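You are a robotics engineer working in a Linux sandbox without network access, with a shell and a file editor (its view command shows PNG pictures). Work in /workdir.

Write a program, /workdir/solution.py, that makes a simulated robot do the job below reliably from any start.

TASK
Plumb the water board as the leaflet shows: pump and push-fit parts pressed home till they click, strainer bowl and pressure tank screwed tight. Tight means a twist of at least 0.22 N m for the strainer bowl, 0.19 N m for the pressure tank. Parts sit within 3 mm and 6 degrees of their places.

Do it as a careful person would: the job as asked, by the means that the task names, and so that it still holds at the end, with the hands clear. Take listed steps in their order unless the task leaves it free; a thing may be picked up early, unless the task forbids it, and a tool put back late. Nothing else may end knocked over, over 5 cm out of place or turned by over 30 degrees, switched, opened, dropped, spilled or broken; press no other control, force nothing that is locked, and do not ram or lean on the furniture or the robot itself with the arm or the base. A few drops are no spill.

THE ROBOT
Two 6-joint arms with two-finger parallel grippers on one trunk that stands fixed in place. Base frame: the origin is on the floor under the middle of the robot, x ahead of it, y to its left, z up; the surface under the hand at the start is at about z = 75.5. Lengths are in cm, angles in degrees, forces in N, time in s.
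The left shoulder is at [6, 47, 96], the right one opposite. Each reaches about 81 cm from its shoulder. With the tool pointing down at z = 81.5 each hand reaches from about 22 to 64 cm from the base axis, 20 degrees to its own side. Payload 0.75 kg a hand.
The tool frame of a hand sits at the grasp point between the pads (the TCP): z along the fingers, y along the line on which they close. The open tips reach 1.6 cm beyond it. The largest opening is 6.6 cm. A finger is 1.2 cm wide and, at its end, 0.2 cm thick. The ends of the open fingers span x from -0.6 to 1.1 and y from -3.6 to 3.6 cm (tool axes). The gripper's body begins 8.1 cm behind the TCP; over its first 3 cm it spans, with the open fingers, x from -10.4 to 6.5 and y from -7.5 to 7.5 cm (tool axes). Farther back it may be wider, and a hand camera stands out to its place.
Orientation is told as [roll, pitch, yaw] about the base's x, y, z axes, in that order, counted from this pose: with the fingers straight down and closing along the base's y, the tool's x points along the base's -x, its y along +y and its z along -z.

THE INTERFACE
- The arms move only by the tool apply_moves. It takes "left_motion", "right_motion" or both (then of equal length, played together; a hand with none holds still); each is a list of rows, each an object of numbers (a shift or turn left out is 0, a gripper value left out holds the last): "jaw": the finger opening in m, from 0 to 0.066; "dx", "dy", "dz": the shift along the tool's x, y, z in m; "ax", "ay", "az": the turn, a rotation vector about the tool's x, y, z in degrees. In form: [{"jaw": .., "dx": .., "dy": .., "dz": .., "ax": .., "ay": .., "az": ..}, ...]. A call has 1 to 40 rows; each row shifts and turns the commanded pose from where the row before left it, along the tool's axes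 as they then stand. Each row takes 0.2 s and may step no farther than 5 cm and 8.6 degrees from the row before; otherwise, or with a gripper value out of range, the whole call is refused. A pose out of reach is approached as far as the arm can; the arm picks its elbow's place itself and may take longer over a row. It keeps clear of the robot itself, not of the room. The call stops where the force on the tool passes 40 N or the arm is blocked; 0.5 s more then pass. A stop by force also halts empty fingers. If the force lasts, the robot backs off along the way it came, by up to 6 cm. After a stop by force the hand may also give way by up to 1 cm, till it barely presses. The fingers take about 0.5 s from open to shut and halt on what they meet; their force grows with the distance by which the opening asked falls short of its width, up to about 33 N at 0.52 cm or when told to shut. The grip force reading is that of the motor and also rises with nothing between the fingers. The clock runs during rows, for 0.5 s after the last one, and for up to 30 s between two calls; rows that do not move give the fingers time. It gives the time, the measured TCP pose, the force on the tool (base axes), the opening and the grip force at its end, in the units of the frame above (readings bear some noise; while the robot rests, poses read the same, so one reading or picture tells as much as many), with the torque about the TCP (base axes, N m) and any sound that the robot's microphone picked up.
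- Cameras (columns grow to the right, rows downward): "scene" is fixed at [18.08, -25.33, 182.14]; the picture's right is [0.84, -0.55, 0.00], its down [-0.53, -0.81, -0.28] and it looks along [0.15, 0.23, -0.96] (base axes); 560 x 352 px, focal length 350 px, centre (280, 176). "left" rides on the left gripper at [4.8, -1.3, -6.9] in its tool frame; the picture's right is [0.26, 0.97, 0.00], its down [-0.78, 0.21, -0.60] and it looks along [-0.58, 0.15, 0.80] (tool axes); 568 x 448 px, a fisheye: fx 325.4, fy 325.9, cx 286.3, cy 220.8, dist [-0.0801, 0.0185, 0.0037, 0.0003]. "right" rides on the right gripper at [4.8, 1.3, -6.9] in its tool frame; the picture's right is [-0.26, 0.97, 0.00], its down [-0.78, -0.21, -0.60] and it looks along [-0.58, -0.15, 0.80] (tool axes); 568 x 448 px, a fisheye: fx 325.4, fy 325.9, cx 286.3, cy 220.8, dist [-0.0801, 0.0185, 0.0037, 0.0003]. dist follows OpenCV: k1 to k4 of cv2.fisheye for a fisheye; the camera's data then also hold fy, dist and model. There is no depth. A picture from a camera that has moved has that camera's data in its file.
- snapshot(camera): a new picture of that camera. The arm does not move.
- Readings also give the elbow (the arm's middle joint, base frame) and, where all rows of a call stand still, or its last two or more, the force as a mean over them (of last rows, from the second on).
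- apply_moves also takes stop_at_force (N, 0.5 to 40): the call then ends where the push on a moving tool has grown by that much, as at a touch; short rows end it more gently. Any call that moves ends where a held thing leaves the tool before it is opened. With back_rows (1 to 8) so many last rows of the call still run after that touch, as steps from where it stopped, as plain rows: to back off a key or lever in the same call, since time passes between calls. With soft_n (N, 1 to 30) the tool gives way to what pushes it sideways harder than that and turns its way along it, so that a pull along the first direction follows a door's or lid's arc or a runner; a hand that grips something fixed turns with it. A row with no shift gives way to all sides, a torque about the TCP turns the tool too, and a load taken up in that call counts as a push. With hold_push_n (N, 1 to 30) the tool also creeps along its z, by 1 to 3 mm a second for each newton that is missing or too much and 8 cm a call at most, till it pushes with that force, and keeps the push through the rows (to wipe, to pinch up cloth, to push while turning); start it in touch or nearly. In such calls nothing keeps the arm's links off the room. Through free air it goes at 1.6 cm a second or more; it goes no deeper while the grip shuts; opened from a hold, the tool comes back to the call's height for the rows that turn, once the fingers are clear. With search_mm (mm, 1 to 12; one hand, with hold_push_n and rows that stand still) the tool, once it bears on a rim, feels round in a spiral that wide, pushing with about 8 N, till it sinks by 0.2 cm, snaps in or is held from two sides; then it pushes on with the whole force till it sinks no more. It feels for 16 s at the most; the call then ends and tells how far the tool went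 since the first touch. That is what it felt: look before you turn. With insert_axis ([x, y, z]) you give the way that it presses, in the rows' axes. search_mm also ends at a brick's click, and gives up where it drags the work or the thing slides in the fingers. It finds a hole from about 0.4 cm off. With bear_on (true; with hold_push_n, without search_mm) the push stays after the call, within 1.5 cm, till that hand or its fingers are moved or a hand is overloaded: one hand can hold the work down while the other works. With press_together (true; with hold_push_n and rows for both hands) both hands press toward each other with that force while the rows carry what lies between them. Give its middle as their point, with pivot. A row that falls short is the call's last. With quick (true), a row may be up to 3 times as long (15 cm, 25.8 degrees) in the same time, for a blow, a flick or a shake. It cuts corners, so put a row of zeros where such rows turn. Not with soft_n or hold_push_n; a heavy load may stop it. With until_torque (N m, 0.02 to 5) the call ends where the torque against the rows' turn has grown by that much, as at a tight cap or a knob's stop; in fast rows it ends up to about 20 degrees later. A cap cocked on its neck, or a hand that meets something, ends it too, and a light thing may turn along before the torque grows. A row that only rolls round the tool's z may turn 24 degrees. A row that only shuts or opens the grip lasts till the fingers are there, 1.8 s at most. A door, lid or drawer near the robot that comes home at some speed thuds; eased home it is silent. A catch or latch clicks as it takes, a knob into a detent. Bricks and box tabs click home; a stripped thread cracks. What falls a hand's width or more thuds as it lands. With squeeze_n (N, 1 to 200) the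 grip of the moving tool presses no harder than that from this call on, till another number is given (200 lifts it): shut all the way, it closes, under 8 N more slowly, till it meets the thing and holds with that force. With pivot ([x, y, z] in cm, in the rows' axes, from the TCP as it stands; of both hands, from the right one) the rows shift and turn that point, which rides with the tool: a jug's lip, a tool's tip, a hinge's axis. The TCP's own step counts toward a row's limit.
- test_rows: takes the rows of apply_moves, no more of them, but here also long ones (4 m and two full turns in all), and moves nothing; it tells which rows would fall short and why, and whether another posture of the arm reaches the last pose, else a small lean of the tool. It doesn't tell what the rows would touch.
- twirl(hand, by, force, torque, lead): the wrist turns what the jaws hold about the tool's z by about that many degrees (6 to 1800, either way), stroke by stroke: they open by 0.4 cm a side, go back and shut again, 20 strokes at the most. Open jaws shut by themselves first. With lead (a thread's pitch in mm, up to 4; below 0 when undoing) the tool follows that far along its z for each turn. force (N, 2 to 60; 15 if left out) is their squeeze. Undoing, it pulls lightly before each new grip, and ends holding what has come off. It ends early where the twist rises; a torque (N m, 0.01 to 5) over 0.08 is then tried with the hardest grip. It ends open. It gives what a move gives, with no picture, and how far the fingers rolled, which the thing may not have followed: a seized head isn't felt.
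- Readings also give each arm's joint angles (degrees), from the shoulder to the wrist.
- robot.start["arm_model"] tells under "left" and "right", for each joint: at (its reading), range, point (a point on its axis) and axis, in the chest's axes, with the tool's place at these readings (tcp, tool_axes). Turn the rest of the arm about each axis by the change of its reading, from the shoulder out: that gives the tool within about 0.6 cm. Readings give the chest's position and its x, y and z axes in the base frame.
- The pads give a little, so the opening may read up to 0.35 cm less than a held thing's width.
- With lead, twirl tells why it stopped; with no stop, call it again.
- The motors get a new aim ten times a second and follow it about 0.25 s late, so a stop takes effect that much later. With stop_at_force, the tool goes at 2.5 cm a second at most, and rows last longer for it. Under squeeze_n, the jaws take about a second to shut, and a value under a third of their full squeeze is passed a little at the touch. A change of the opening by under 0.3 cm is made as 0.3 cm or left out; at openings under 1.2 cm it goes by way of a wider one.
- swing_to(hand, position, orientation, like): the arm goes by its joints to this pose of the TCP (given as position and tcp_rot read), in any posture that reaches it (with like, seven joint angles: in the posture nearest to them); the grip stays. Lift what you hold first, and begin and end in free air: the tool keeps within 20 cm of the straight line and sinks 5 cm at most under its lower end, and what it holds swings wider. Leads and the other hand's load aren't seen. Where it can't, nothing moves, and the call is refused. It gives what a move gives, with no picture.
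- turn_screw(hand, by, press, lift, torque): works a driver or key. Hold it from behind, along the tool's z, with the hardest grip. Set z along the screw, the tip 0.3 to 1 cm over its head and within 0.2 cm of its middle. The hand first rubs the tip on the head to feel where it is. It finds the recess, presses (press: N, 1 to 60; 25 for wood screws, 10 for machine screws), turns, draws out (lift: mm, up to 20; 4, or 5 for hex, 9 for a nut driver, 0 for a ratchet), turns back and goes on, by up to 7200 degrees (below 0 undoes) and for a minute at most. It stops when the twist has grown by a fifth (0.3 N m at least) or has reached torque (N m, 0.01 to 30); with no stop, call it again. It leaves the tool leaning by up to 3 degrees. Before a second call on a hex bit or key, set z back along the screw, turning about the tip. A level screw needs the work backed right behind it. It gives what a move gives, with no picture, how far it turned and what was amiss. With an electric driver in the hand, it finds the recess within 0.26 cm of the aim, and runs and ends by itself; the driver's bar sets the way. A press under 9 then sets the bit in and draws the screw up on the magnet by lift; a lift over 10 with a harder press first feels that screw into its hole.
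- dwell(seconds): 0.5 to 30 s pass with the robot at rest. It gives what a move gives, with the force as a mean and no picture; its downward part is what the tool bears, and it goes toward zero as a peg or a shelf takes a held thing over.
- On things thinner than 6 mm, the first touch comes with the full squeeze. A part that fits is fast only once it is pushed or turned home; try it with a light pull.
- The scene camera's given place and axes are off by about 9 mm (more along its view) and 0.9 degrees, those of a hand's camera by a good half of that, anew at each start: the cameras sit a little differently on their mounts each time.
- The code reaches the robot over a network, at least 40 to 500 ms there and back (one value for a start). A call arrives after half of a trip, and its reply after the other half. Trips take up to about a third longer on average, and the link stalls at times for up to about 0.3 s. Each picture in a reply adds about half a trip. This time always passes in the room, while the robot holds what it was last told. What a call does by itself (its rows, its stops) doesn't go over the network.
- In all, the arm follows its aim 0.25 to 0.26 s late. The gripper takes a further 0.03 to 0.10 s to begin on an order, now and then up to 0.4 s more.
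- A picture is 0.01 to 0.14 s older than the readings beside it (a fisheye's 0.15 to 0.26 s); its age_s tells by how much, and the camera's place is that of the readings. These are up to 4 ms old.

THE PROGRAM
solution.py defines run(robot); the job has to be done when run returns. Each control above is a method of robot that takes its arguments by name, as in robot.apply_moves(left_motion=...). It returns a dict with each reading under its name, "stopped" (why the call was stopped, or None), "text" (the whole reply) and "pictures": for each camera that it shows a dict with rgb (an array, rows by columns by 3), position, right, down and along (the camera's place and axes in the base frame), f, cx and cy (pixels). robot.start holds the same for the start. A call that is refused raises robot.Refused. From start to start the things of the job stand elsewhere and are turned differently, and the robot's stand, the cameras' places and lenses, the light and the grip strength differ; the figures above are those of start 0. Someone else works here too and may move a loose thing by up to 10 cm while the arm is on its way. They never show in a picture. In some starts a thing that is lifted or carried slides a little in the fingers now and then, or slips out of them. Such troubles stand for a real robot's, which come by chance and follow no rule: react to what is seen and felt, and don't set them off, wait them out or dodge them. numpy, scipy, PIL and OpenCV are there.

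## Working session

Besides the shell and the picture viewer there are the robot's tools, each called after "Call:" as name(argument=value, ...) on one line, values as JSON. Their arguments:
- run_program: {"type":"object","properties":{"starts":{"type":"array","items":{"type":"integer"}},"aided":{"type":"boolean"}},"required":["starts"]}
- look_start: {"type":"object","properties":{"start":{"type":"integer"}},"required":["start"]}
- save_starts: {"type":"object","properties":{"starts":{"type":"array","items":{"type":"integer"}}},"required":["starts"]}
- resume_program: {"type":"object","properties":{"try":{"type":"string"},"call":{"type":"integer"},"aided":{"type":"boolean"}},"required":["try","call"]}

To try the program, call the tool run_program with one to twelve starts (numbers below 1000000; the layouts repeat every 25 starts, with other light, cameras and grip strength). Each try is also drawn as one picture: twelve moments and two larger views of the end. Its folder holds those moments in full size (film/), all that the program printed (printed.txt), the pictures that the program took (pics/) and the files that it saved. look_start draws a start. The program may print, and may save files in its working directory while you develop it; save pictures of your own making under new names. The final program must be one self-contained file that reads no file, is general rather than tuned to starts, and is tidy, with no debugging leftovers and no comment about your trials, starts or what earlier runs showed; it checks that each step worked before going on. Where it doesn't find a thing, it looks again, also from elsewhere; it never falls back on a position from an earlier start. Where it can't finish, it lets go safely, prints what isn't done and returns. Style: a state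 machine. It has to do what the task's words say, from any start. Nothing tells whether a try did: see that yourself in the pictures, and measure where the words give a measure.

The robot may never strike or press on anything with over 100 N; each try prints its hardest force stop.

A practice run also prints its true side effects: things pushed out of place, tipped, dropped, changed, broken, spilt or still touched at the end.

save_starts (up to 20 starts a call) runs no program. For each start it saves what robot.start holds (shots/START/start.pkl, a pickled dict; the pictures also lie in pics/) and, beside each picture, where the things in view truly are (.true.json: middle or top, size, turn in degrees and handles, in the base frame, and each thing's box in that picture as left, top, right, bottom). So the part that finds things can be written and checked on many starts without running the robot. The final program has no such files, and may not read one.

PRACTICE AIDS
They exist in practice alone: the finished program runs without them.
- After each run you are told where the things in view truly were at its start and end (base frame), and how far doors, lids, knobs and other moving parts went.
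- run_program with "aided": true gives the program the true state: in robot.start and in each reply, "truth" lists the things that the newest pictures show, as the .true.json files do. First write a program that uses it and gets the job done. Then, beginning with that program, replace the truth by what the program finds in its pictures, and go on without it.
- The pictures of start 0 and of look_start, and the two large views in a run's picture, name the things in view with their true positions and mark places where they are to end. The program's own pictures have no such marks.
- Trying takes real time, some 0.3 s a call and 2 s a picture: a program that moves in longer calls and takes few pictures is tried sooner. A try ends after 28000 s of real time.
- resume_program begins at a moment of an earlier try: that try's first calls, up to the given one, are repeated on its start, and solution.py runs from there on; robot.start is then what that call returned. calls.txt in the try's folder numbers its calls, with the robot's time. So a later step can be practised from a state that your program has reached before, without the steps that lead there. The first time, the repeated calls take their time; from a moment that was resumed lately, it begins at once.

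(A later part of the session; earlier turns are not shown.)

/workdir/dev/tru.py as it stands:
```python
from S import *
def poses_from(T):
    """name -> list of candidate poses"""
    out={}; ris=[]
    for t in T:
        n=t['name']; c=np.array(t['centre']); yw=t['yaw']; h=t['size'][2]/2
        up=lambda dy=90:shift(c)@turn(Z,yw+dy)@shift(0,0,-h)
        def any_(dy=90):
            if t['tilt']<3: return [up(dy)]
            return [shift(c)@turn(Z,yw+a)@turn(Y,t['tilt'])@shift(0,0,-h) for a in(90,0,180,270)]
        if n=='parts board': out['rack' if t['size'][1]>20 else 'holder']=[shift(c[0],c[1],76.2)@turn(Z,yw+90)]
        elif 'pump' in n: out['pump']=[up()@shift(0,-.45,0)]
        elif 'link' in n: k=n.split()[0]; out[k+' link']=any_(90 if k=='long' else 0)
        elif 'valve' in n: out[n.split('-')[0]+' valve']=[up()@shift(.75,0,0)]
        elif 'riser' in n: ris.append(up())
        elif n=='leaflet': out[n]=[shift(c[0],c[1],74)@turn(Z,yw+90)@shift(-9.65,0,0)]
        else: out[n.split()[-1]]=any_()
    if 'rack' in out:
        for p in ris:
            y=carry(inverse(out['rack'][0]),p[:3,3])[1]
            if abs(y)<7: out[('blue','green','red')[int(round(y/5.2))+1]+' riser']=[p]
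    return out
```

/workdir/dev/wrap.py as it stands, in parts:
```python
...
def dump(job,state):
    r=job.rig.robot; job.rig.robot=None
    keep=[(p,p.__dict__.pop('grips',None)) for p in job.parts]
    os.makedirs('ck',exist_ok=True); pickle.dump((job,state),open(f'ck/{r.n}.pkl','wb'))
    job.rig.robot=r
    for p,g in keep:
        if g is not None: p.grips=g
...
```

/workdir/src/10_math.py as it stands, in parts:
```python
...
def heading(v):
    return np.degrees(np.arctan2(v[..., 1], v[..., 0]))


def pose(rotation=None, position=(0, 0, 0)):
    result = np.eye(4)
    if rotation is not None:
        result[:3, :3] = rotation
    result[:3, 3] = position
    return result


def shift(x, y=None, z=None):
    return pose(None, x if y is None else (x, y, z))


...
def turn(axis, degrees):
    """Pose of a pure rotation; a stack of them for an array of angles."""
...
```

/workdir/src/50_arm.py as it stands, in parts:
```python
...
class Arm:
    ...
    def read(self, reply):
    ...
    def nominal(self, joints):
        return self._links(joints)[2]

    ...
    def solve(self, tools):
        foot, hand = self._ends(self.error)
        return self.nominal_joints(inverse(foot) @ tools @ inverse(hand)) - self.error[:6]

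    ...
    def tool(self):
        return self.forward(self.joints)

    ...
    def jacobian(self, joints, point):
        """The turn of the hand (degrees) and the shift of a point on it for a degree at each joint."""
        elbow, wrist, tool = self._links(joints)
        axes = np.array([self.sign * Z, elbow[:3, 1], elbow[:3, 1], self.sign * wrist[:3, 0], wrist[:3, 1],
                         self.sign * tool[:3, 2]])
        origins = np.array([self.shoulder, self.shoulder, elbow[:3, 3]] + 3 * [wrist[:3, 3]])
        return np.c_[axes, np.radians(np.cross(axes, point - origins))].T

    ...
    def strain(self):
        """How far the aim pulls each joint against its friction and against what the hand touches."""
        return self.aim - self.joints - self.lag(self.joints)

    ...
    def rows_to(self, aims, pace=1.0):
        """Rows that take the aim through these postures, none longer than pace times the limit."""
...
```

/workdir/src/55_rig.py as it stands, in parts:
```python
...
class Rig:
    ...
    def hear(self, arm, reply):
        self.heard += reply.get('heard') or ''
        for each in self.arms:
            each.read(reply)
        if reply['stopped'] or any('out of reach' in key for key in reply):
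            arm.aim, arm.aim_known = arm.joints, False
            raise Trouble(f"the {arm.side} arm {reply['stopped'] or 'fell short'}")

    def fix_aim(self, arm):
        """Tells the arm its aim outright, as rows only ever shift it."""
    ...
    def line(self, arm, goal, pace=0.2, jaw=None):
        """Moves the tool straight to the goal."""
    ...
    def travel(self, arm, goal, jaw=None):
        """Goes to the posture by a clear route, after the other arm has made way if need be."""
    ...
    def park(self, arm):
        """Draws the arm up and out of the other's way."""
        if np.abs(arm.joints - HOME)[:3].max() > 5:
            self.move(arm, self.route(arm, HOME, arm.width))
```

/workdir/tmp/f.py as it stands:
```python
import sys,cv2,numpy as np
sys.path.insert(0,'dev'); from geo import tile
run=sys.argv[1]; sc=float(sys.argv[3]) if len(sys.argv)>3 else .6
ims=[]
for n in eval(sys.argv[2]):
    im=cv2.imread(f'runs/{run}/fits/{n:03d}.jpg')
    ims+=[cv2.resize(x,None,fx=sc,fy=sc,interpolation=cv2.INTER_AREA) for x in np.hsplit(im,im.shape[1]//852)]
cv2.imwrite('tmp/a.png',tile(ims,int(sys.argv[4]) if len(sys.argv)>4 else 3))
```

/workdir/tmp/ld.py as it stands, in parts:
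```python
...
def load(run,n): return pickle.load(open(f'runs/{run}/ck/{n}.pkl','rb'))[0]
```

```bash
cd /workdir && grep -n "faint" src/30_parts.py; awk '$1>=69 && $1<=90 || $1>=203 && $1<=233' runs/024_start0/log.txt | grep "settle\| creep" | cut -c1-190; awk '$1>=134 && $1<=141' runs/024_start0/log.txt | cut -c1-190
```

```text
  69 settle miss=[-0.01 -0.04 -0.11] tilt=0.28 strain=[0.09 0.91 0.39 -0.00 -0.28 -0.01] trim=[0.01 -0.31 -0.10 0.13 -0.13 -0.10]
  70 creep mark=0.86 miss=[0.01 -0.04 0.08] F=[-6.90 -9.50 -1.80] lag=1.06
  71 creep mark=0.56 miss=[-0.10 -0.16 -0.17] F=[1.90 2.40 -0.10] lag=1.06
  72 creep mark=0.26 miss=[-0.15 -0.23 -0.37] F=[1.90 3.20 3.80] lag=1.06
  73 creep mark=0 miss=[-0.14 -0.28 -0.60] F=[1.30 3.00 6.00] lag=1.06
  74 creep mark=-0.15 miss=[-0.13 -0.29 -0.73] F=[-6.90 -7.90 5.80] lag=1.06
  75 creep mark=-0.30 miss=[-0.13 -0.31 -0.87] F=[3.20 5.10 8.90] lag=1.06
  76 creep mark=-0.45 miss=[-0.14 -0.33 -1.01] F=[2.30 5.50 10.10] lag=1.06
  77 creep mark=-0.60 miss=[-0.12 -0.36 -1.14] F=[1.50 2.90 11.70] lag=1.06
  80 settle miss=[0.13 0.21 0.38] tilt=0.59 strain=[0.18 -1.60 0.06 -0.14 0.37 0.05] trim=[-0.03 -0.41 0.03 0.19 -0.20 -0.02]
  81 settle miss=[-0.01 -0.06 0.10] tilt=0.25 strain=[0.15 -1.28 -0.16 -0.16 -0.29 -0.03] trim=[-0.01 -0.54 0.17 0.11 -0.23 0.12]
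  82 creep mark=0.65 miss=[0.01 0.14 0.12] F=[15.50 18.50 -10.50] lag=1.06
  83 creep mark=0.35 miss=[-0.04 0.11 -0.14] F=[13.60 17.80 -7.00] lag=1.06
  84 creep mark=0 miss=[-0.05 0.09 -0.47] F=[10.00 13.10 -1.60] lag=1.06
  85 creep mark=-0.15 miss=[-0.04 0.10 -0.60] F=[10.60 11.20 -0.80] lag=1.06
  86 creep mark=-0.30 miss=[-0.02 0.03 -0.79] F=[-15.60 -23.50 4.60] lag=1.06
  87 creep mark=-0.45 miss=[-0.05 0.05 -0.89] F=[-12.90 -21.00 10.10] lag=1.06
  88 creep mark=-0.60 miss=[-0.04 0.14 -0.90] F=[1.40 -0.20 14.30] lag=1.06
  89 creep mark=-0.75 miss=[-0.04 0.14 -1.05] F=[-1.20 -3.90 14.10] lag=1.06
  90 creep mark=-0.90 miss=[-0.06 0.12 -1.19] F=[2.30 1.60 17.40] lag=1.06
 204 settle miss=[-0.12 -0.18 -0.41] tilt=0.58 strain=[-0.11 1.46 0.45 0.06 -0.14 -0.09] trim=[-0.06 -0.41 -0.02 0.14 -0.04 0.08]
 205 settle miss=[-0.02 0.06 -0.10] tilt=0.28 strain=[-0.05 1.26 0.18 0.05 0.28 0.06] trim=[-0.06 -0.30 -0.13 0.14 -0.01 -0.03]
 206 settle miss=[0.03 -0.09 -0.23] tilt=0.09 strain=[0.04 1.15 -0.09 0.10 0.06 -0.22] trim=[-0.06 -0.30 0.08 0.16 -0.20 -0.08]
 207 settle miss=[-0.13 -0.27 -0.24] tilt=0.72 strain=[-0.15 1.13 0.52 0.12 -0.17 -0.03] trim=[-0.08 -0.30 0.30 0.20 -0.13 0.06]
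 208 settle miss=[0.07 0.10 0.29] tilt=0.29 strain=[-0.06 1.13 0.03 -0.04 0.44 0.31] trim=[-0.08 -0.30 0.04 0.08 0.06 0.20]
 209 settle miss=[0.13 0.23 0.04] tilt=0.63 strain=[0.13 1.06 -0.39 -0.09 0.08 0.10] trim=[-0.08 -0.30 -0.05 0.08 -0.11 0.13]
 210 settle miss=[-0.16 -0.28 -0.24] tilt=0.67 strain=[0.04 1.03 -0.06 0.06 -0.15 -0.28] trim=[-0.08 -0.30 0.18 0.21 -0.01 0.02]
 211 settle miss=[0.11 0.07 0.14] tilt=0.27 strain=[-0.17 0.99 0.21 0.11 0.24 -0.22] trim=[-0.12 -0.30 0.10 0.24 -0.02 -0.02]
 212 settle miss=[0.06 0.07 -0.17] tilt=0.41 strain=[-0.10 1.00 -0.12 -0.03 -0.08 -0.12] trim=[-0.09 -0.30 0.27 0.13 -0.35 0.02]
 213 settle miss=[-0.04 -0.06 -0.12] tilt=0.10 strain=[0.15 0.95 0.45 -0.13 -0.34 0.20] trim=[-0.07 -0.30 0.43 0.09 -0.44 0.05]
 215 creep mark=0.69 miss=[-0.05 -0.09 -0.17] F=[1.70 2.70 5.10] lag=1.30
 216 creep mark=0.39 miss=[-0.06 -0.08 -0.39] F=[6.10 9.70 11.20] lag=1.30
 217 creep mark=0.09 miss=[-0.06 -0.06 -0.69] F=[-0.20 -1.90 12.00] lag=1.30
 218 creep mark=-0.06 miss=[-0.06 -0.06 -0.84] F=[1.30 0.20 13.40] lag=1.30
 219 creep mark=-0.21 miss=[-0.07 -0.08 -0.98] F=[1.20 0.80 16.90] lag=1.30
 220 creep mark=-0.36 miss=[-0.08 -0.08 -1.12] F=[2.80 0.20 17.00] lag=1.30
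 221 creep mark=-0.51 miss=[-0.09 -0.08 -1.27] F=[4.00 5.50 18.10] lag=1.30
 222 creep mark=-0.66 miss=[-0.11 -0.09 -1.41] F=[3.30 2.90 18.80] lag=1.30
 225 settle miss=[-0.11 -0.20 -0.40] tilt=0.70 strain=[-0.22 -0.86 -0.44 0.31 0.77 -0.28] trim=[-0.05 -0.30 0.26 0.03 -0.28 0.09]
 226 settle miss=[0.02 0.09 0.30] tilt=0.43 strain=[-0.16 -0.74 -0.12 0.18 0.14 -0.18] trim=[-0.08 -0.30 -0.16 0.13 0.11 0.08]
 227 settle miss=[0.01 0.04 -0.01] tilt=0.44 strain=[-0.16 -0.67 -0.36 0.18 0.27 -0.19] trim=[-0.11 -0.30 -0.22 0.24 0.13 0.06]
 228 creep mark=0.86 miss=[-0.11 -0.12 -0.32] F=[9.00 18.60 -1.00] lag=1.31
 229 creep mark=0.56 miss=[-0.15 -0.19 -0.57] F=[9.50 17.90 0.20] lag=1.31
 230 creep mark=0.26 miss=[-0.19 -0.32 -0.78] F=[9.90 19.10 3.80] lag=1.31
 231 creep mark=0 miss=[-0.17 -0.23 -1.02] F=[-10.90 -19.20 4.20] lag=1.31
 232 creep mark=-0.15 miss=[-0.18 -0.26 -1.17] F=[-7.80 -17.30 7.20] lag=1.31
 233 creep mark=-0.30 miss=[-0.19 -0.27 -1.31] F=[-9.80 -19.00 9.00] lag=1.31
 134 spot share=0.99 n=76 step=[-0.05 0.04 -0.29 0.01 0.03 0.05] pic=27
 134 settle miss=[-0.21 0.11 -0.46] tilt=0.74 strain=[-0.18 0.76 0.76 0.26 -0.24 -0.42] trim=[-0.08 -0.12 -0.28 -0.08 -0.14 0.10]
 135 settle miss=[-0.23 0.05 0.07] tilt=0.46 strain=[-0.12 1.05 0.38 0.17 -0.01 -0.28] trim=[-0.08 -0.22 -0.20 0.01 0.10 -0.00]
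 136 settle miss=[-0.09 -0.08 0.15] tilt=0.24 strain=[-0.03 0.92 -0.33 0.22 0.44 -0.24] trim=[-0.08 -0.22 -0.23 0.15 0.29 -0.08]
 137 creep mark=1.55 miss=[0.05 0.01 -0.10] F=[2.50 -1.30 5.20] lag=0.46
 138 creep mark=0.75 miss=[-0.00 0.00 -0.06] F=[1.40 -0.50 5.20] lag=0.46
 139 creep mark=0 miss=[-0.13 -0.04 -0.20] F=[1.50 -1.50 16.30] lag=0.46
 140 creep mark=-0.15 miss=[-0.14 -0.04 -0.34] F=[-0.10 -0.40 17.20] lag=0.46
 141 creep mark=-0.30 miss=[-0.14 -0.04 -0.49] F=[-2.80 0.00 21.30] lag=0.46
 141 TROUBLE the fingers met something at the ring 
 141 == choose ring t=187.60 cpu=28.94
 141 == pick short link t=187.60 cpu=28.95
```

```bash
cd /workdir && cat dev/exp2.py; ls runs/020_start0 runs/021_start0; head -50 runs/021_start0/printed.txt | cut -c1-170
```

```text
from wrap import *
def run(robot):
    rig=Rig(robot); D=[]
    def go(a,aims,pace,tag):
        rig.play(a,a.rows_to(aims,pace)); D.append((a.side,tag,a.aim.copy(),a.joints.copy(),np.r_[a.torque,np.degrees(a.force)/100]@a.jacobian(a.joints,a.nominal(a.joints)[:3,3])))
    rig.park(rig.right)
    for a in rig.arms:
        for k,(x,y,tilt) in enumerate(((46,22,0),(56,-2,35))):
            t=np.array([x,-a.sign*y,92.]); q=a.solve(shift(t)@turn(Z,heading(t-a.shoulder))@turn(Y,-tilt)@pose(FINGERS_DOWN))
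            go(a,[q+(0,-6,0,0,0,0),q],1,'go')
            step=np.array([.05,.25,.12,.05,.08,.05])
            for n,sg in ((8,1),(12,-1),(12,1)):
                for i in range(n): go(a,[a.aim+sg*step],1,f'loop{k}')
            for sg in (-1,1,-1,1):
                go(a,[a.aim+sg*step*10],.06,f'jump{k}'); go(a,[a.aim+sg*step],.06,f'after{k}')
        rig.park(a)
    pickle.dump(D,open('D.pkl','wb'))
runs/020_start0:
calls.txt
film
film.png
pics
printed.txt
solution.py

runs/021_start0:
D.pkl
calls.txt
film
film.png
pics
printed.txt
solution.py
[47.8  42.11 67.22 -0.   55.67  0.  ]
[ 48.38  13.34 115.53  -0.    51.13  -0.  ]
```

```bash
cd /workdir && cp dev/exp.py dev/exp3.py && cat > dev/exp.py <<'E'
from wrap import *
def run(robot):
    rig=Rig(robot); D=[]
    def rec(a,tag,r):
        rig.hear(a,r); D.append((a.side,tag,r['time'],a.aim.copy(),a.joints.copy(),np.r_[a.torque,np.degrees(a.force)/100]@a.jacobian(a.joints,a.nominal(a.joints)[:3,3])))
    def go(a,aims,pace,tag,extra=0):
        rec(a,tag,robot.apply_moves(**{a.side+'_motion':a.rows_to(aims,pace)+[{}]*extra}))
    rig.park(rig.left); a=rig.right
    for k,(x,y,tilt) in enumerate(((42,8,0),(44,-3,20))):
        t=np.array([x,-a.sign*y,90.]); q=a.solve(shift(t)@turn(Z,heading(t-a.shoulder))@turn(Y,-tilt)@pose(FINGERS_DOWN))
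        rig.travel(a,q); rig.fix_aim(a); go(a,[a.joints+a.lag(a.joints)],.3,'centre')
        for i in range(25): rec(a,f'dwell{k}',robot.dwell(seconds=.5))
        for i in range(25): rec(a,f'still{k}',robot.apply_moves(right_motion=[{}]))
        for i in range(25): go(a,[a.aim+(0,.02*(-1)**i,0,0,0,0)],1,f'tiny{k}')
        for i in range(25): go(a,[a.aim+(0,.02*(-1)**i,0,0,0,0)],1,f'tinywait{k}',3)
    pickle.dump(D,open('D.pkl','wb'))
E
```

```text
(no output)
```

Call:
run_program(starts=[0], aided=true)

```text
start 0: the program ran to its end; ended at 208 s after 208 calls; force stops 0; side effects: none; picture: runs/025_start0/film.png
truly, at the start (base frame, cm): sealing ring middle [38.0, 33.0, 77.2], turned -90.0 degrees; strainer screen middle [46.2, 22.2, 76.0], turned -139.0 degrees; water pump middle [32.1, -33.2, 77.2], turned -70.0 degrees; strainer bowl middle [31.0, 36.5, 78.6], turned -90.0 degrees; long link pipe middle [49.1, -37.1, 77.0], turned -83.0 degrees; short link pipe middle [57.7, -31.5, 77.0], turned -83.0 degrees; pressure tank middle [64.8, -24.3, 76.8], turned -35.0 degrees; pressure gauge middle [39.3, 47.3, 76.4], turned -74.0 degrees; blanking stop middle [53.1, 48.1, 74.9], turned 56.0 degrees; riser pipe middle [46.0, 27.3, 77.5], turned -90.0 degrees; riser pipe middle [46.0, 37.7, 77.5], turned -90.0 degrees; riser pipe middle [46.0, 32.5, 77.5], turned -90.0 degrees; blue-handled stop valve middle [53.3, 32.5, 79.0], turned -90.0 degrees; red-handled stop valve middle [53.3, 27.3, 79.0], turned -90.0 degrees; green-handled stop valve middle [53.3, 37.7, 79.0], turned -90.0 degrees; parts board middle [42.5, 32.5, 75.9], turned -90.0 degrees
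truly, at the end (base frame, cm): sealing ring middle [38.0, 33.0, 77.2], turned -90.0 degrees; strainer screen middle [46.2, 22.2, 76.0], turned -139.0 degrees; water pump middle [32.1, -33.2, 77.2], turned -70.0 degrees; strainer bowl middle [31.0, 36.5, 78.6], turned -90.0 degrees; long link pipe middle [49.1, -37.1, 77.0], turned -83.0 degrees; short link pipe middle [57.7, -31.5, 77.0], turned -83.0 degrees; pressure tank middle [64.8, -24.3, 76.8], turned -35.0 degrees; pressure gauge middle [39.3, 47.3, 76.4], turned -74.0 degrees; blanking stop middle [53.1, 48.1, 74.9], turned 56.0 degrees; riser pipe middle [46.0, 27.3, 77.5], turned -90.0 degrees; riser pipe middle [46.0, 37.7, 77.5], turned -90.0 degrees; riser pipe middle [46.0, 32.5, 77.5], turned -90.0 degrees; blue-handled stop valve middle [53.3, 32.5, 79.0], turned -90.0 degrees; red-handled stop valve middle [53.3, 27.3, 79.0], turned -90.0 degrees; green-handled stop valve middle [53.3, 37.7, 79.0], turned -90.0 degrees; leaflet middle [77.4, -1.0, 87.3], turned -83.0 degrees
```

```bash
cd /workdir && cat > tmp/pl.py <<'E'
import cv2,numpy as np
def plot(series,h=110,w=1400,marks=()):
    ims=[]
    for name,ys,rng in series:
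        im=np.full((h,w,3),255,np.uint8); cv2.line(im,(0,h//2),(w,h//2),(200,200,200)); cv2.line(im,(0,0),(w,0),(0,0,0))
        for y,c in zip(ys,((200,0,0),(0,0,220),(0,140,0),(0,0,0))):
            P=np.c_[np.linspace(5,w-5,len(y)),h/2-np.asarray(y)/rng*h/2].astype(np.int32)
            cv2.polylines(im,[P],False,c,1,cv2.LINE_AA)
        for m in marks: x=int(5+(w-10)*m/(len(ys[0])-1)); cv2.line(im,(x,0),(x,h),(180,180,180))
        cv2.putText(im,f'{name} +-{rng}',(5,14),0,.45,(0,0,0),1); ims.append(im)
    cv2.imwrite('tmp/a.png',np.vstack(ims))
E
python3 - <<'E'
import sys; sys.path[:0]=['dev','tmp']
from S import *
from pl import plot
D=pickle.load(open('runs/025_start0/D.pkl','rb'))
aim,q,tau=[np.array([d[k] for d in D]) for k in (3,4,5)]
print(q[0],q[-1])
ser=[]
for j in range(6):
    s=-COMPLIANCE[j]*tau[:,j]; e=(aim-q)[:,j]; qq=q[:,j].copy(); qq[:101]-=qq[0]; qq[101:]-=qq[101]
    d=s-e; d[:101]-=d[:101].mean(); d[101:]-=d[101:].mean()
    ser.append((f'j{j+1} strain(blue) wander(red) q(green)',[s,d,qq],.6))
plot(ser,marks=[1,26,51,76,101,127,152,177])
E
```

```text
[47.21 39.48 61.6   0.2  79.61 -0.1 ] [52.71 47.22 48.5   0.1  63.99 -0.  ]
```

View /workdir/tmp/a.png

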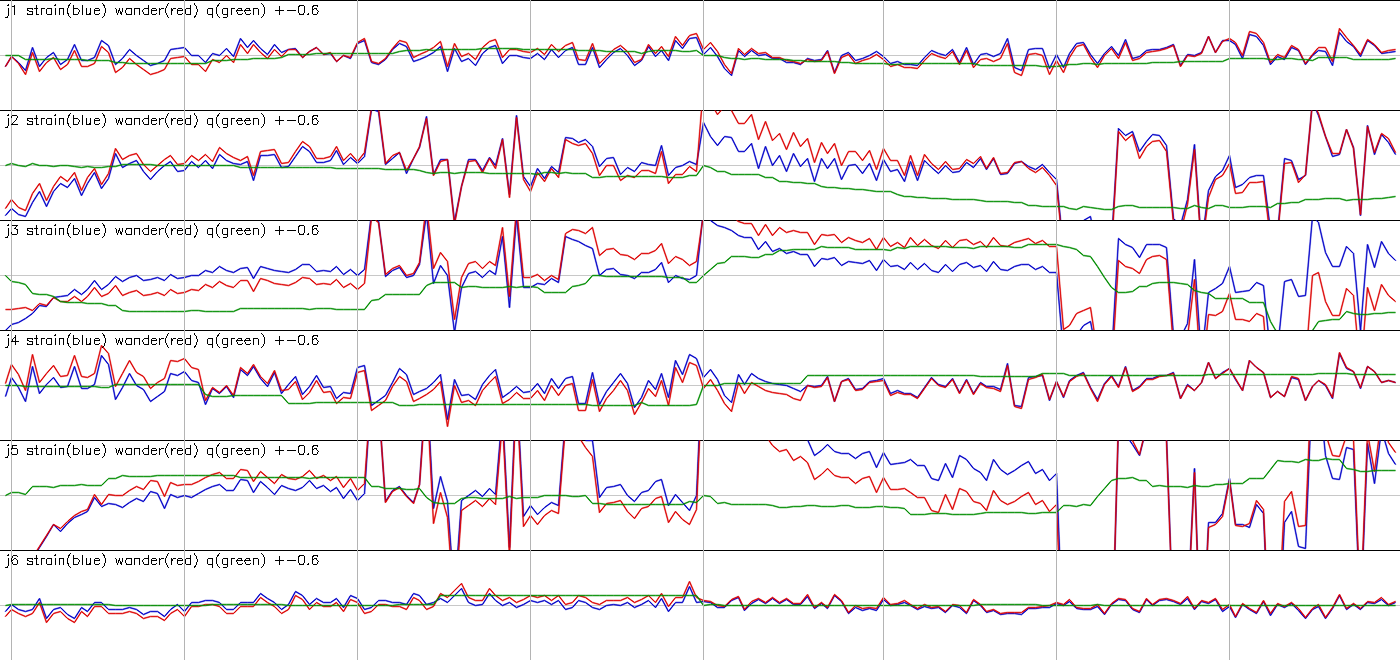

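```bash
cd /workdir && python3 - <<'E'
import sys; sys.path[:0]=['dev','tmp']
from S import *
from pl import plot
D=pickle.load(open('runs/021_start0/D.pkl','rb'))
aim,q=[np.array([d[k] for d in D]) for k in (2,3)]
n=len(D)//4
ser=[]
for j,r in ((1,2.5),(2,1.2),(4,1.2),(0,.6),(3,.6)):
    a=aim[:,j].copy(); qq=q[:,j].copy()
    for k in range(4):
        m=a[k*n:(k+1)*n].mean(); a[k*n:(k+1)*n]-=m; qq[k*n:(k+1)*n]-=m
    ser.append((f'j{j+1} aim(blue) q(red) diff(green)',[a,qq,a-qq],r))
plot(ser,h=190,w=1600,marks=[n,2*n,3*n])
print(q[::n])
E
```

```text
Traceback (most recent call last):
  File "<stdin>", line 5, in <module>
IndexError: tuple index out of range
```

View /workdir/tmp/a.png

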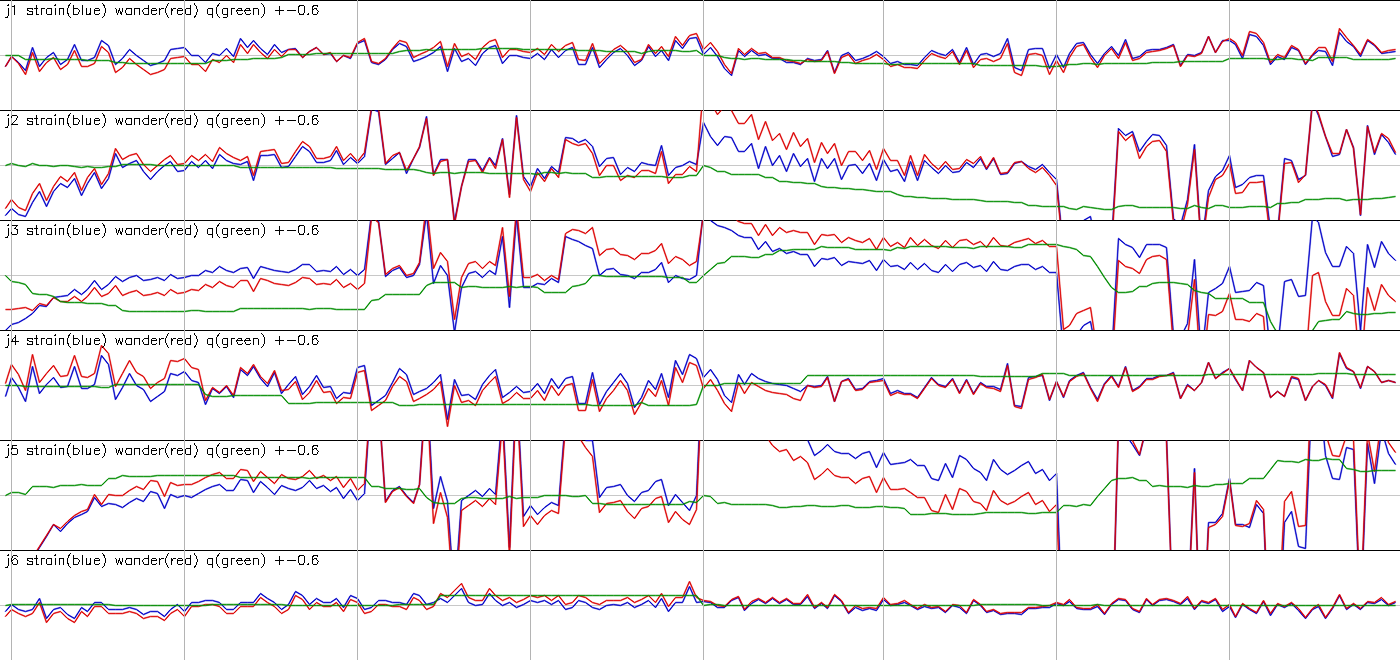

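```bash
cd /workdir && cat > dev/exp.py <<'E'
from wrap import *
def run(robot):
    rig=Rig(robot); D=[]
    def rec(a,tag,r):
        rig.hear(a,r); D.append((a.side,tag,r['time'],a.aim.copy(),a.joints.copy(),a.lag(a.joints)))
    def go(a,aims,pace,tag,extra=0):
        rec(a,tag,robot.apply_moves(**{a.side+'_motion':a.rows_to(aims,pace)+[{}]*extra}))
    rig.park(rig.left); a=rig.right
    for k,(x,y,tilt) in enumerate(((44,-3,20),(44,15,0))):
        t=np.array([x,-a.sign*y,86.+4*(k==0)]); q=a.solve(shift(t)@turn(Z,heading(t-a.shoulder))@turn(Y,-tilt)@pose(FINGERS_DOWN))
        rig.travel(a,q); rig.fix_aim(a)
        for j,st in ((2,.12),(4,.12),(1,.3)):
            go(a,[a.joints+a.lag(a.joints)],.3,'centre')
            for n,sg in ((9,1),(16,-1),(14,1)):
                for i in range(n): go(a,[a.aim+sg*st*np.eye(6)[j]],1,f'{k}{j}')
    pickle.dump(D,open('D.pkl','wb'))
E
```

```text
(no output)
```

Call:
run_program(starts=[0], aided=true)

```text
start 0: the program ran to its end; ended at 194 s after 246 calls; force stops 0; side effects: none; picture: runs/026_start0/film.png
truly, at the start (base frame, cm): sealing ring middle [38.0, 33.0, 77.2], turned -90.0 degrees; strainer screen middle [46.2, 22.2, 76.0], turned -139.0 degrees; water pump middle [32.1, -33.2, 77.2], turned -70.0 degrees; strainer bowl middle [31.0, 36.5, 78.6], turned -90.0 degrees; long link pipe middle [49.1, -37.1, 77.0], turned -83.0 degrees; short link pipe middle [57.7, -31.5, 77.0], turned -83.0 degrees; pressure tank middle [64.8, -24.3, 76.8], turned -35.0 degrees; pressure gauge middle [39.3, 47.3, 76.4], turned -74.0 degrees; blanking stop middle [53.1, 48.1, 74.9], turned 56.0 degrees; riser pipe middle [46.0, 27.3, 77.5], turned -90.0 degrees; riser pipe middle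 [46.0, 37.7, 77.5], turned -90.0 degrees; riser pipe middle [46.0, 32.5, 77.5], turned -90.0 degrees; blue-handled stop valve middle [53.3, 32.5, 79.0], turned -90.0 degrees; red-handled stop valve middle [53.3, 27.3, 79.0], turned -90.0 degrees; green-handled stop valve middle [53.3, 37.7, 79.0], turned -90.0 degrees; parts board middle [42.5, 32.5, 75.9], turned -90.0 degrees
truly, at the end (base frame, cm): sealing ring middle [38.0, 33.0, 77.2], turned -90.0 degrees; strainer screen middle [46.2, 22.2, 76.0], turned -139.0 degrees; water pump middle [32.1, -33.2, 77.2], turned -70.0 degrees; strainer bowl middle [31.0, 36.5, 78.6], turned -90.0 degrees; long link pipe middle [49.1, -37.1, 77.0], turned -83.0 degrees; short link pipe middle [57.7, -31.5, 77.0], turned -83.0 degrees; pressure tank middle [64.8, -24.3, 76.8], turned -35.0 degrees; pressure gauge middle [39.3, 47.3, 76.4], turned -74.0 degrees; blanking stop middle [53.1, 48.1, 74.9], turned 56.0 degrees; riser pipe middle [46.0, 27.3, 77.5], turned -90.0 degrees; riser pipe middle [46.0, 37.7, 77.5], turned -90.0 degrees; riser pipe middle [46.0, 32.5, 77.5], turned -90.0 degrees; blue-handled stop valve middle [53.3, 32.5, 79.0], turned -90.0 degrees; red-handled stop valve middle [53.3, 27.3, 79.0], turned -90.0 degrees; green-handled stop valve middle [53.3, 37.7, 79.0], turned -90.0 degrees; parts board middle [55.0, -36.4, 75.1], turned -83.0 degrees
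```

```bash
cd /workdir && python3 - <<'E'
import sys; sys.path[:0]=['dev','tmp']
from S import *
from pl import plot
D=pickle.load(open('runs/026_start0/D.pkl','rb'))
aim,q,lag=[np.array([d[k] for d in D]) for k in (3,4,5)]
n=len(D)//2
ser=[]
for j,r in ((1,3),(2,1.5),(4,1.5),(0,.4)):
    a=(aim-lag)[:,j].copy(); qq=q[:,j].copy()
    for k in range(2):
        m=a[k*n:(k+1)*n].mean(); a[k*n:(k+1)*n]-=m; qq[k*n:(k+1)*n]-=m
    ser.append((f'j{j+1} aim(blue) q(red) diff(green)',[a,qq,a-qq],r))
plot(ser,h=200,w=1600,marks=[40,80,120,160,200])
print(q[::n])
E
```

```text
[[52.68 47.74 48.59  0.09 64.32 -0.1 ]
 [40.04 34.82 77.74  0.01 67.72 -0.  ]]
```

View /workdir/tmp/a.png

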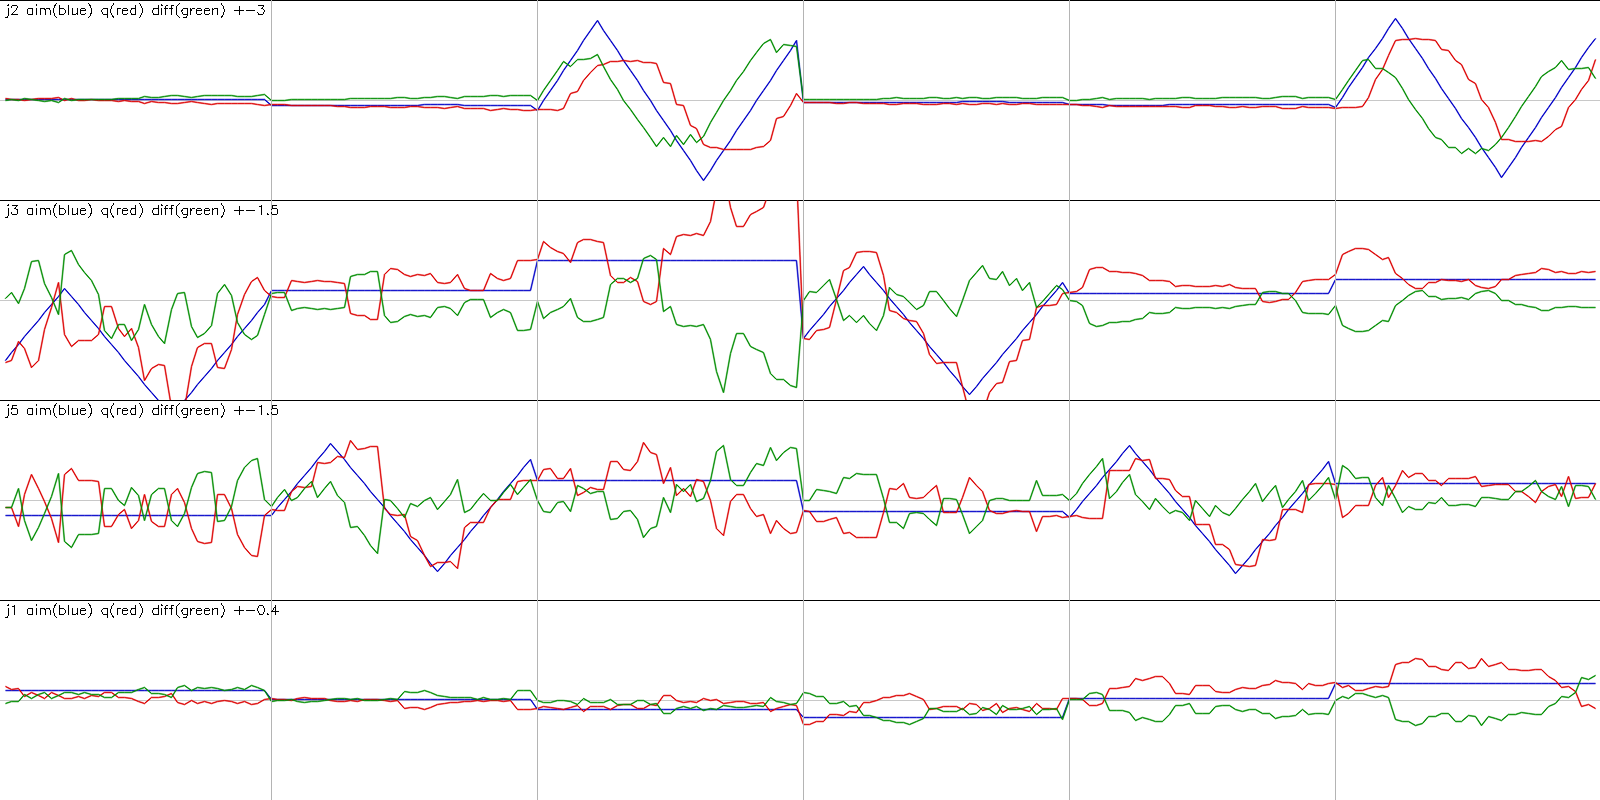

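```bash
cd /workdir && python3 - <<'E'
s=open('dev/exp.py').read()
s=s.replace("""        rec(a,tag,robot.apply_moves(**{a.side+'_motion':a.rows_to(aims,pace)+[{}]*extra}))
""","""        a.aim=aims[-1]; tool=a.nominal(a.aim)
        angles = Rotation.from_matrix(tool[:3, :3] @ FINGERS_DOWN).as_euler('xyz', degrees=True)
        rec(a,tag,robot.swing_to(hand=a.side, position=tool[:3, 3].tolist(), orientation=angles.tolist(),like=np.insert(a.joints, 2, 0).tolist()))
""").replace("    pickle.dump","    print(time.time()-t0)\n    pickle.dump").replace("D=[]","D=[]; t0=time.time()")
open('dev/exp.py','w').write(s)
E
cat > tmp/r1.py <<'E'
import sys; sys.path[:0]=['dev','tmp']
from S import *
from pl import plot
D=pickle.load(open(f'runs/{sys.argv[1]}/D.pkl','rb'))
aim,q,lag=[np.array([d[k] for d in D]) for k in (3,4,5)]
n=len(D)//2
ser=[]
for j,r in ((1,3),(2,1.5),(4,1.5),(0,.4)):
    a=(aim-lag)[:,j].copy(); qq=q[:,j].copy()
    for k in range(2):
        m=a[k*n:(k+1)*n].mean(); a[k*n:(k+1)*n]-=m; qq[k*n:(k+1)*n]-=m
    ser.append((f'j{j+1} aim(blue) q(red) diff(green)',[a,qq,a-qq],r))
plot(ser,h=160,w=1400,marks=[40,80,120,160,200])
E
```

```text
(no output)
```

Call:
run_program(starts=[0], aided=true)

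```text
start 0: the program ran to its end; ended at 195 s after 246 calls; force stops 0; side effects: none; picture: runs/027_start0/film.png
truly, at the start (base frame, cm): sealing ring middle [38.0, 33.0, 77.2], turned -90.0 degrees; strainer screen middle [46.2, 22.2, 76.0], turned -139.0 degrees; water pump middle [32.1, -33.2, 77.2], turned -70.0 degrees; strainer bowl middle [31.0, 36.5, 78.6], turned -90.0 degrees; long link pipe middle [49.1, -37.1, 77.0], turned -83.0 degrees; short link pipe middle [57.7, -31.5, 77.0], turned -83.0 degrees; pressure tank middle [64.8, -24.3, 76.8], turned -35.0 degrees; pressure gauge middle [39.3, 47.3, 76.4], turned -74.0 degrees; blanking stop middle [53.1, 48.1, 74.9], turned 56.0 degrees; riser pipe middle [46.0, 27.3, 77.5], turned -90.0 degrees; riser pipe middle [46.0, 37.7, 77.5], turned -90.0 degrees; riser pipe middle [46.0, 32.5, 77.5], turned -90.0 degrees; blue-handled stop valve middle [53.3, 32.5, 79.0], turned -90.0 degrees; red-handled stop valve middle [53.3, 27.3, 79.0], turned -90.0 degrees; green-handled stop valve middle [53.3, 37.7, 79.0], turned -90.0 degrees; parts board middle [42.5, 32.5, 75.9], turned -90.0 degrees
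truly, at the end (base frame, cm): sealing ring middle [38.0, 33.0, 77.2], turned -90.0 degrees; strainer screen middle [46.2, 22.2, 76.0], turned -139.0 degrees; water pump middle [32.1, -33.2, 77.2], turned -70.0 degrees; strainer bowl middle [31.0, 36.5, 78.6], turned -90.0 degrees; long link pipe middle [49.1, -37.1, 77.0], turned -83.0 degrees; short link pipe middle [57.7, -31.5, 77.0], turned -83.0 degrees; pressure tank middle [64.8, -24.3, 76.8], turned -35.0 degrees; pressure gauge middle [39.3, 47.3, 76.4], turned -74.0 degrees; blanking stop middle [53.1, 48.1, 74.9], turned 56.0 degrees; riser pipe middle [46.0, 27.3, 77.5], turned -90.0 degrees; riser pipe middle [46.0, 37.7, 77.5], turned -90.0 degrees; riser pipe middle [46.0, 32.5, 77.5], turned -90.0 degrees; blue-handled stop valve middle [53.3, 32.5, 79.0], turned -90.0 degrees; red-handled stop valve middle [53.3, 27.3, 79.0], turned -90.0 degrees; green-handled stop valve middle [53.3, 37.7, 79.0], turned -90.0 degrees; parts board middle [55.0, -36.4, 75.1], turned -83.0 degrees
298.57485461235046
```

```bash
cd /workdir && python3 tmp/r1.py 027_start0
```

```text
(no output)
```

View /workdir/tmp/a.png

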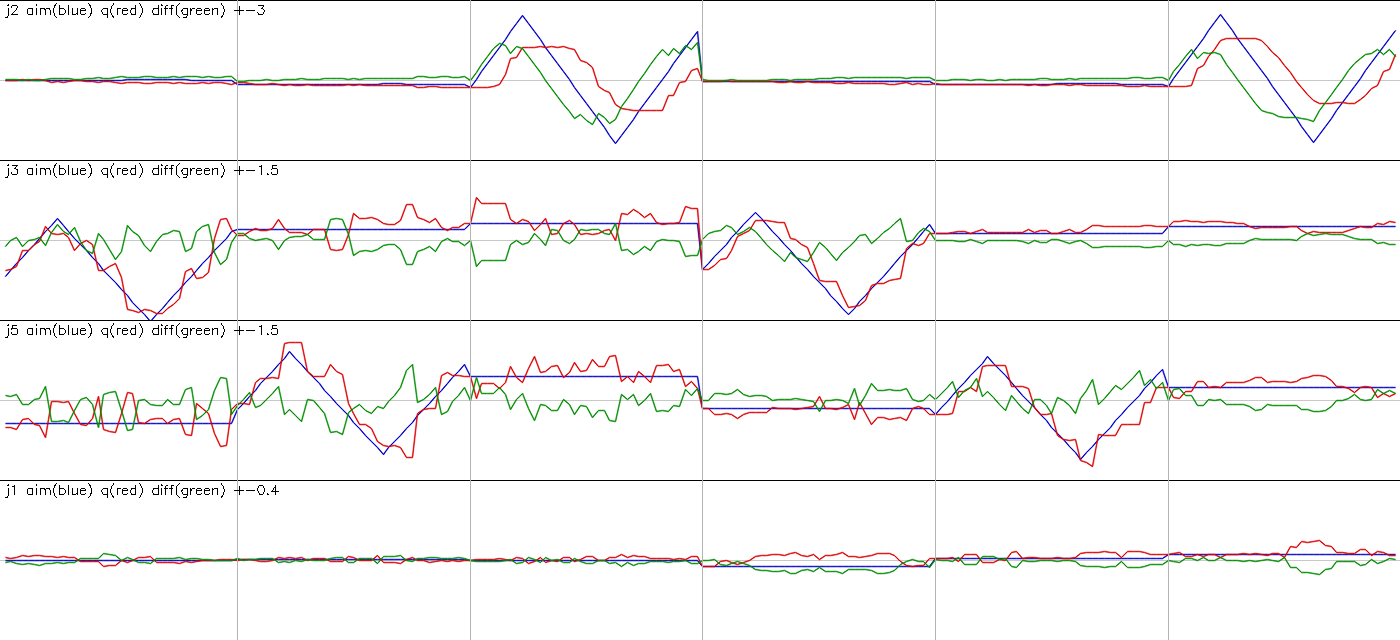

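```bash
cd /workdir && cat > dev/exp.py <<'E'
from wrap import *
def run(robot):
    rig=Rig(robot); D=[]
    def rec(a,tag,r):
        rig.hear(a,r); D.append((a.side,tag,r['time'],a.aim.copy(),a.joints.copy(),a.lag(a.joints)))
    def go(a,aim,n,tag,extra=0):
        rec(a,tag,robot.apply_moves(**{a.side+'_motion':a.rows_to(a.aim+np.linspace(0,1,n+1)[1:,None]*(aim-a.aim),1)+[{}]*extra}))
    rig.park(rig.left); a=rig.right
    t=np.array([44,3,90.]); q=a.solve(shift(t)@turn(Z,heading(t-a.shoulder))@turn(Y,-20)@pose(FINGERS_DOWN))
    rig.travel(a,q); rig.fix_aim(a)
    for st,n,extra in ((.12,1,0),(.12,1,5),(.12,6,0),(.12,24,0),(.02,1,0),(.005,1,0)):
        go(a,a.joints+a.lag(a.joints),3,'centre')
        for m,sg in ((6,1),(12,-1),(9,1)):
            for i in range(m): go(a,a.aim+sg*st*np.eye(6)[2],n,'x',extra)
    pickle.dump(D,open('D.pkl','wb'))
E
cat > tmp/r1.py <<'E'
import sys; sys.path[:0]=['dev','tmp']
from S import *
from pl import plot
D=pickle.load(open(f'runs/{sys.argv[1]}/D.pkl','rb'))
aim,q,lag=[np.array([d[k] for d in D]) for k in (3,4,5)]
ser=[]
for j,r in ((2,1.5),(4,1.5)):
    a=(aim-lag)[:,j].copy(); m=a.mean()
    ser.append((f'j{j+1} aim(blue) q(red) diff(green)',[a-m,q[:,j]-m,a-q[:,j]],r))
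plot(ser,h=200,w=1400,marks=range(0,len(D),28))
E
```

```text
(no output)
```

Call:
run_program(starts=[0], aided=true)

```text
start 0: the program ran to its end; ended at 318 s after 172 calls; force stops 0; side effects: none; picture: runs/028_start0/film.png
truly, at the start (base frame, cm): sealing ring middle [38.0, 33.0, 77.2], turned -90.0 degrees; strainer screen middle [46.2, 22.2, 76.0], turned -139.0 degrees; water pump middle [32.1, -33.2, 77.2], turned -70.0 degrees; strainer bowl middle [31.0, 36.5, 78.6], turned -90.0 degrees; long link pipe middle [49.1, -37.1, 77.0], turned -83.0 degrees; short link pipe middle [57.7, -31.5, 77.0], turned -83.0 degrees; pressure tank middle [64.8, -24.3, 76.8], turned -35.0 degrees; pressure gauge middle [39.3, 47.3, 76.4], turned -74.0 degrees; blanking stop middle [53.1, 48.1, 74.9], turned 56.0 degrees; riser pipe middle [46.0, 27.3, 77.5], turned -90.0 degrees; riser pipe middle [46.0, 37.7, 77.5], turned -90.0 degrees; riser pipe middle [46.0, 32.5, 77.5], turned -90.0 degrees; blue-handled stop valve middle [53.3, 32.5, 79.0], turned -90.0 degrees; red-handled stop valve middle [53.3, 27.3, 79.0], turned -90.0 degrees; green-handled stop valve middle [53.3, 37.7, 79.0], turned -90.0 degrees; parts board middle [42.5, 32.5, 75.9], turned -90.0 degrees
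truly, at the end (base frame, cm): sealing ring middle [38.0, 33.0, 77.2], turned -90.0 degrees; strainer screen middle [46.2, 22.2, 76.0], turned -139.0 degrees; water pump middle [32.1, -33.2, 77.2], turned -70.0 degrees; strainer bowl middle [31.0, 36.5, 78.6], turned -90.0 degrees; long link pipe middle [49.1, -37.1, 77.0], turned -83.0 degrees; short link pipe middle [57.7, -31.5, 77.0], turned -83.0 degrees; pressure tank middle [64.8, -24.3, 76.8], turned -35.0 degrees; pressure gauge middle [39.3, 47.3, 76.4], turned -74.0 degrees; blanking stop middle [53.1, 48.1, 74.9], turned 56.0 degrees; riser pipe middle [46.0, 27.3, 77.5], turned -90.0 degrees; riser pipe middle [46.0, 37.7, 77.5], turned -90.0 degrees; riser pipe middle [46.0, 32.5, 77.5], turned -90.0 degrees; blue-handled stop valve middle [53.3, 32.5, 79.0], turned -90.0 degrees; red-handled stop valve middle [53.3, 27.3, 79.0], turned -90.0 degrees; green-handled stop valve middle [53.3, 37.7, 79.0], turned -90.0 degrees; parts board middle [42.5, 32.5, 75.9], turned -90.0 degrees
```

```bash
cd /workdir && python3 tmp/r1.py 028_start0
```

```text
(no output)
```

View /workdir/tmp/a.png

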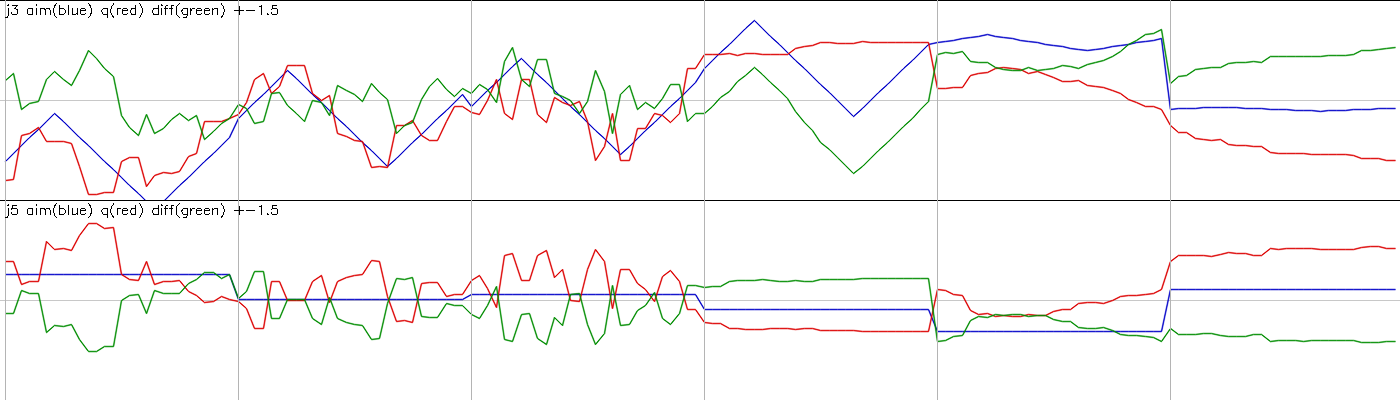

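```bash
cd /workdir && python3 tmp/f.py 024_start0 '[26,27,55,58]' .65 3
```

```text
(no output)
```

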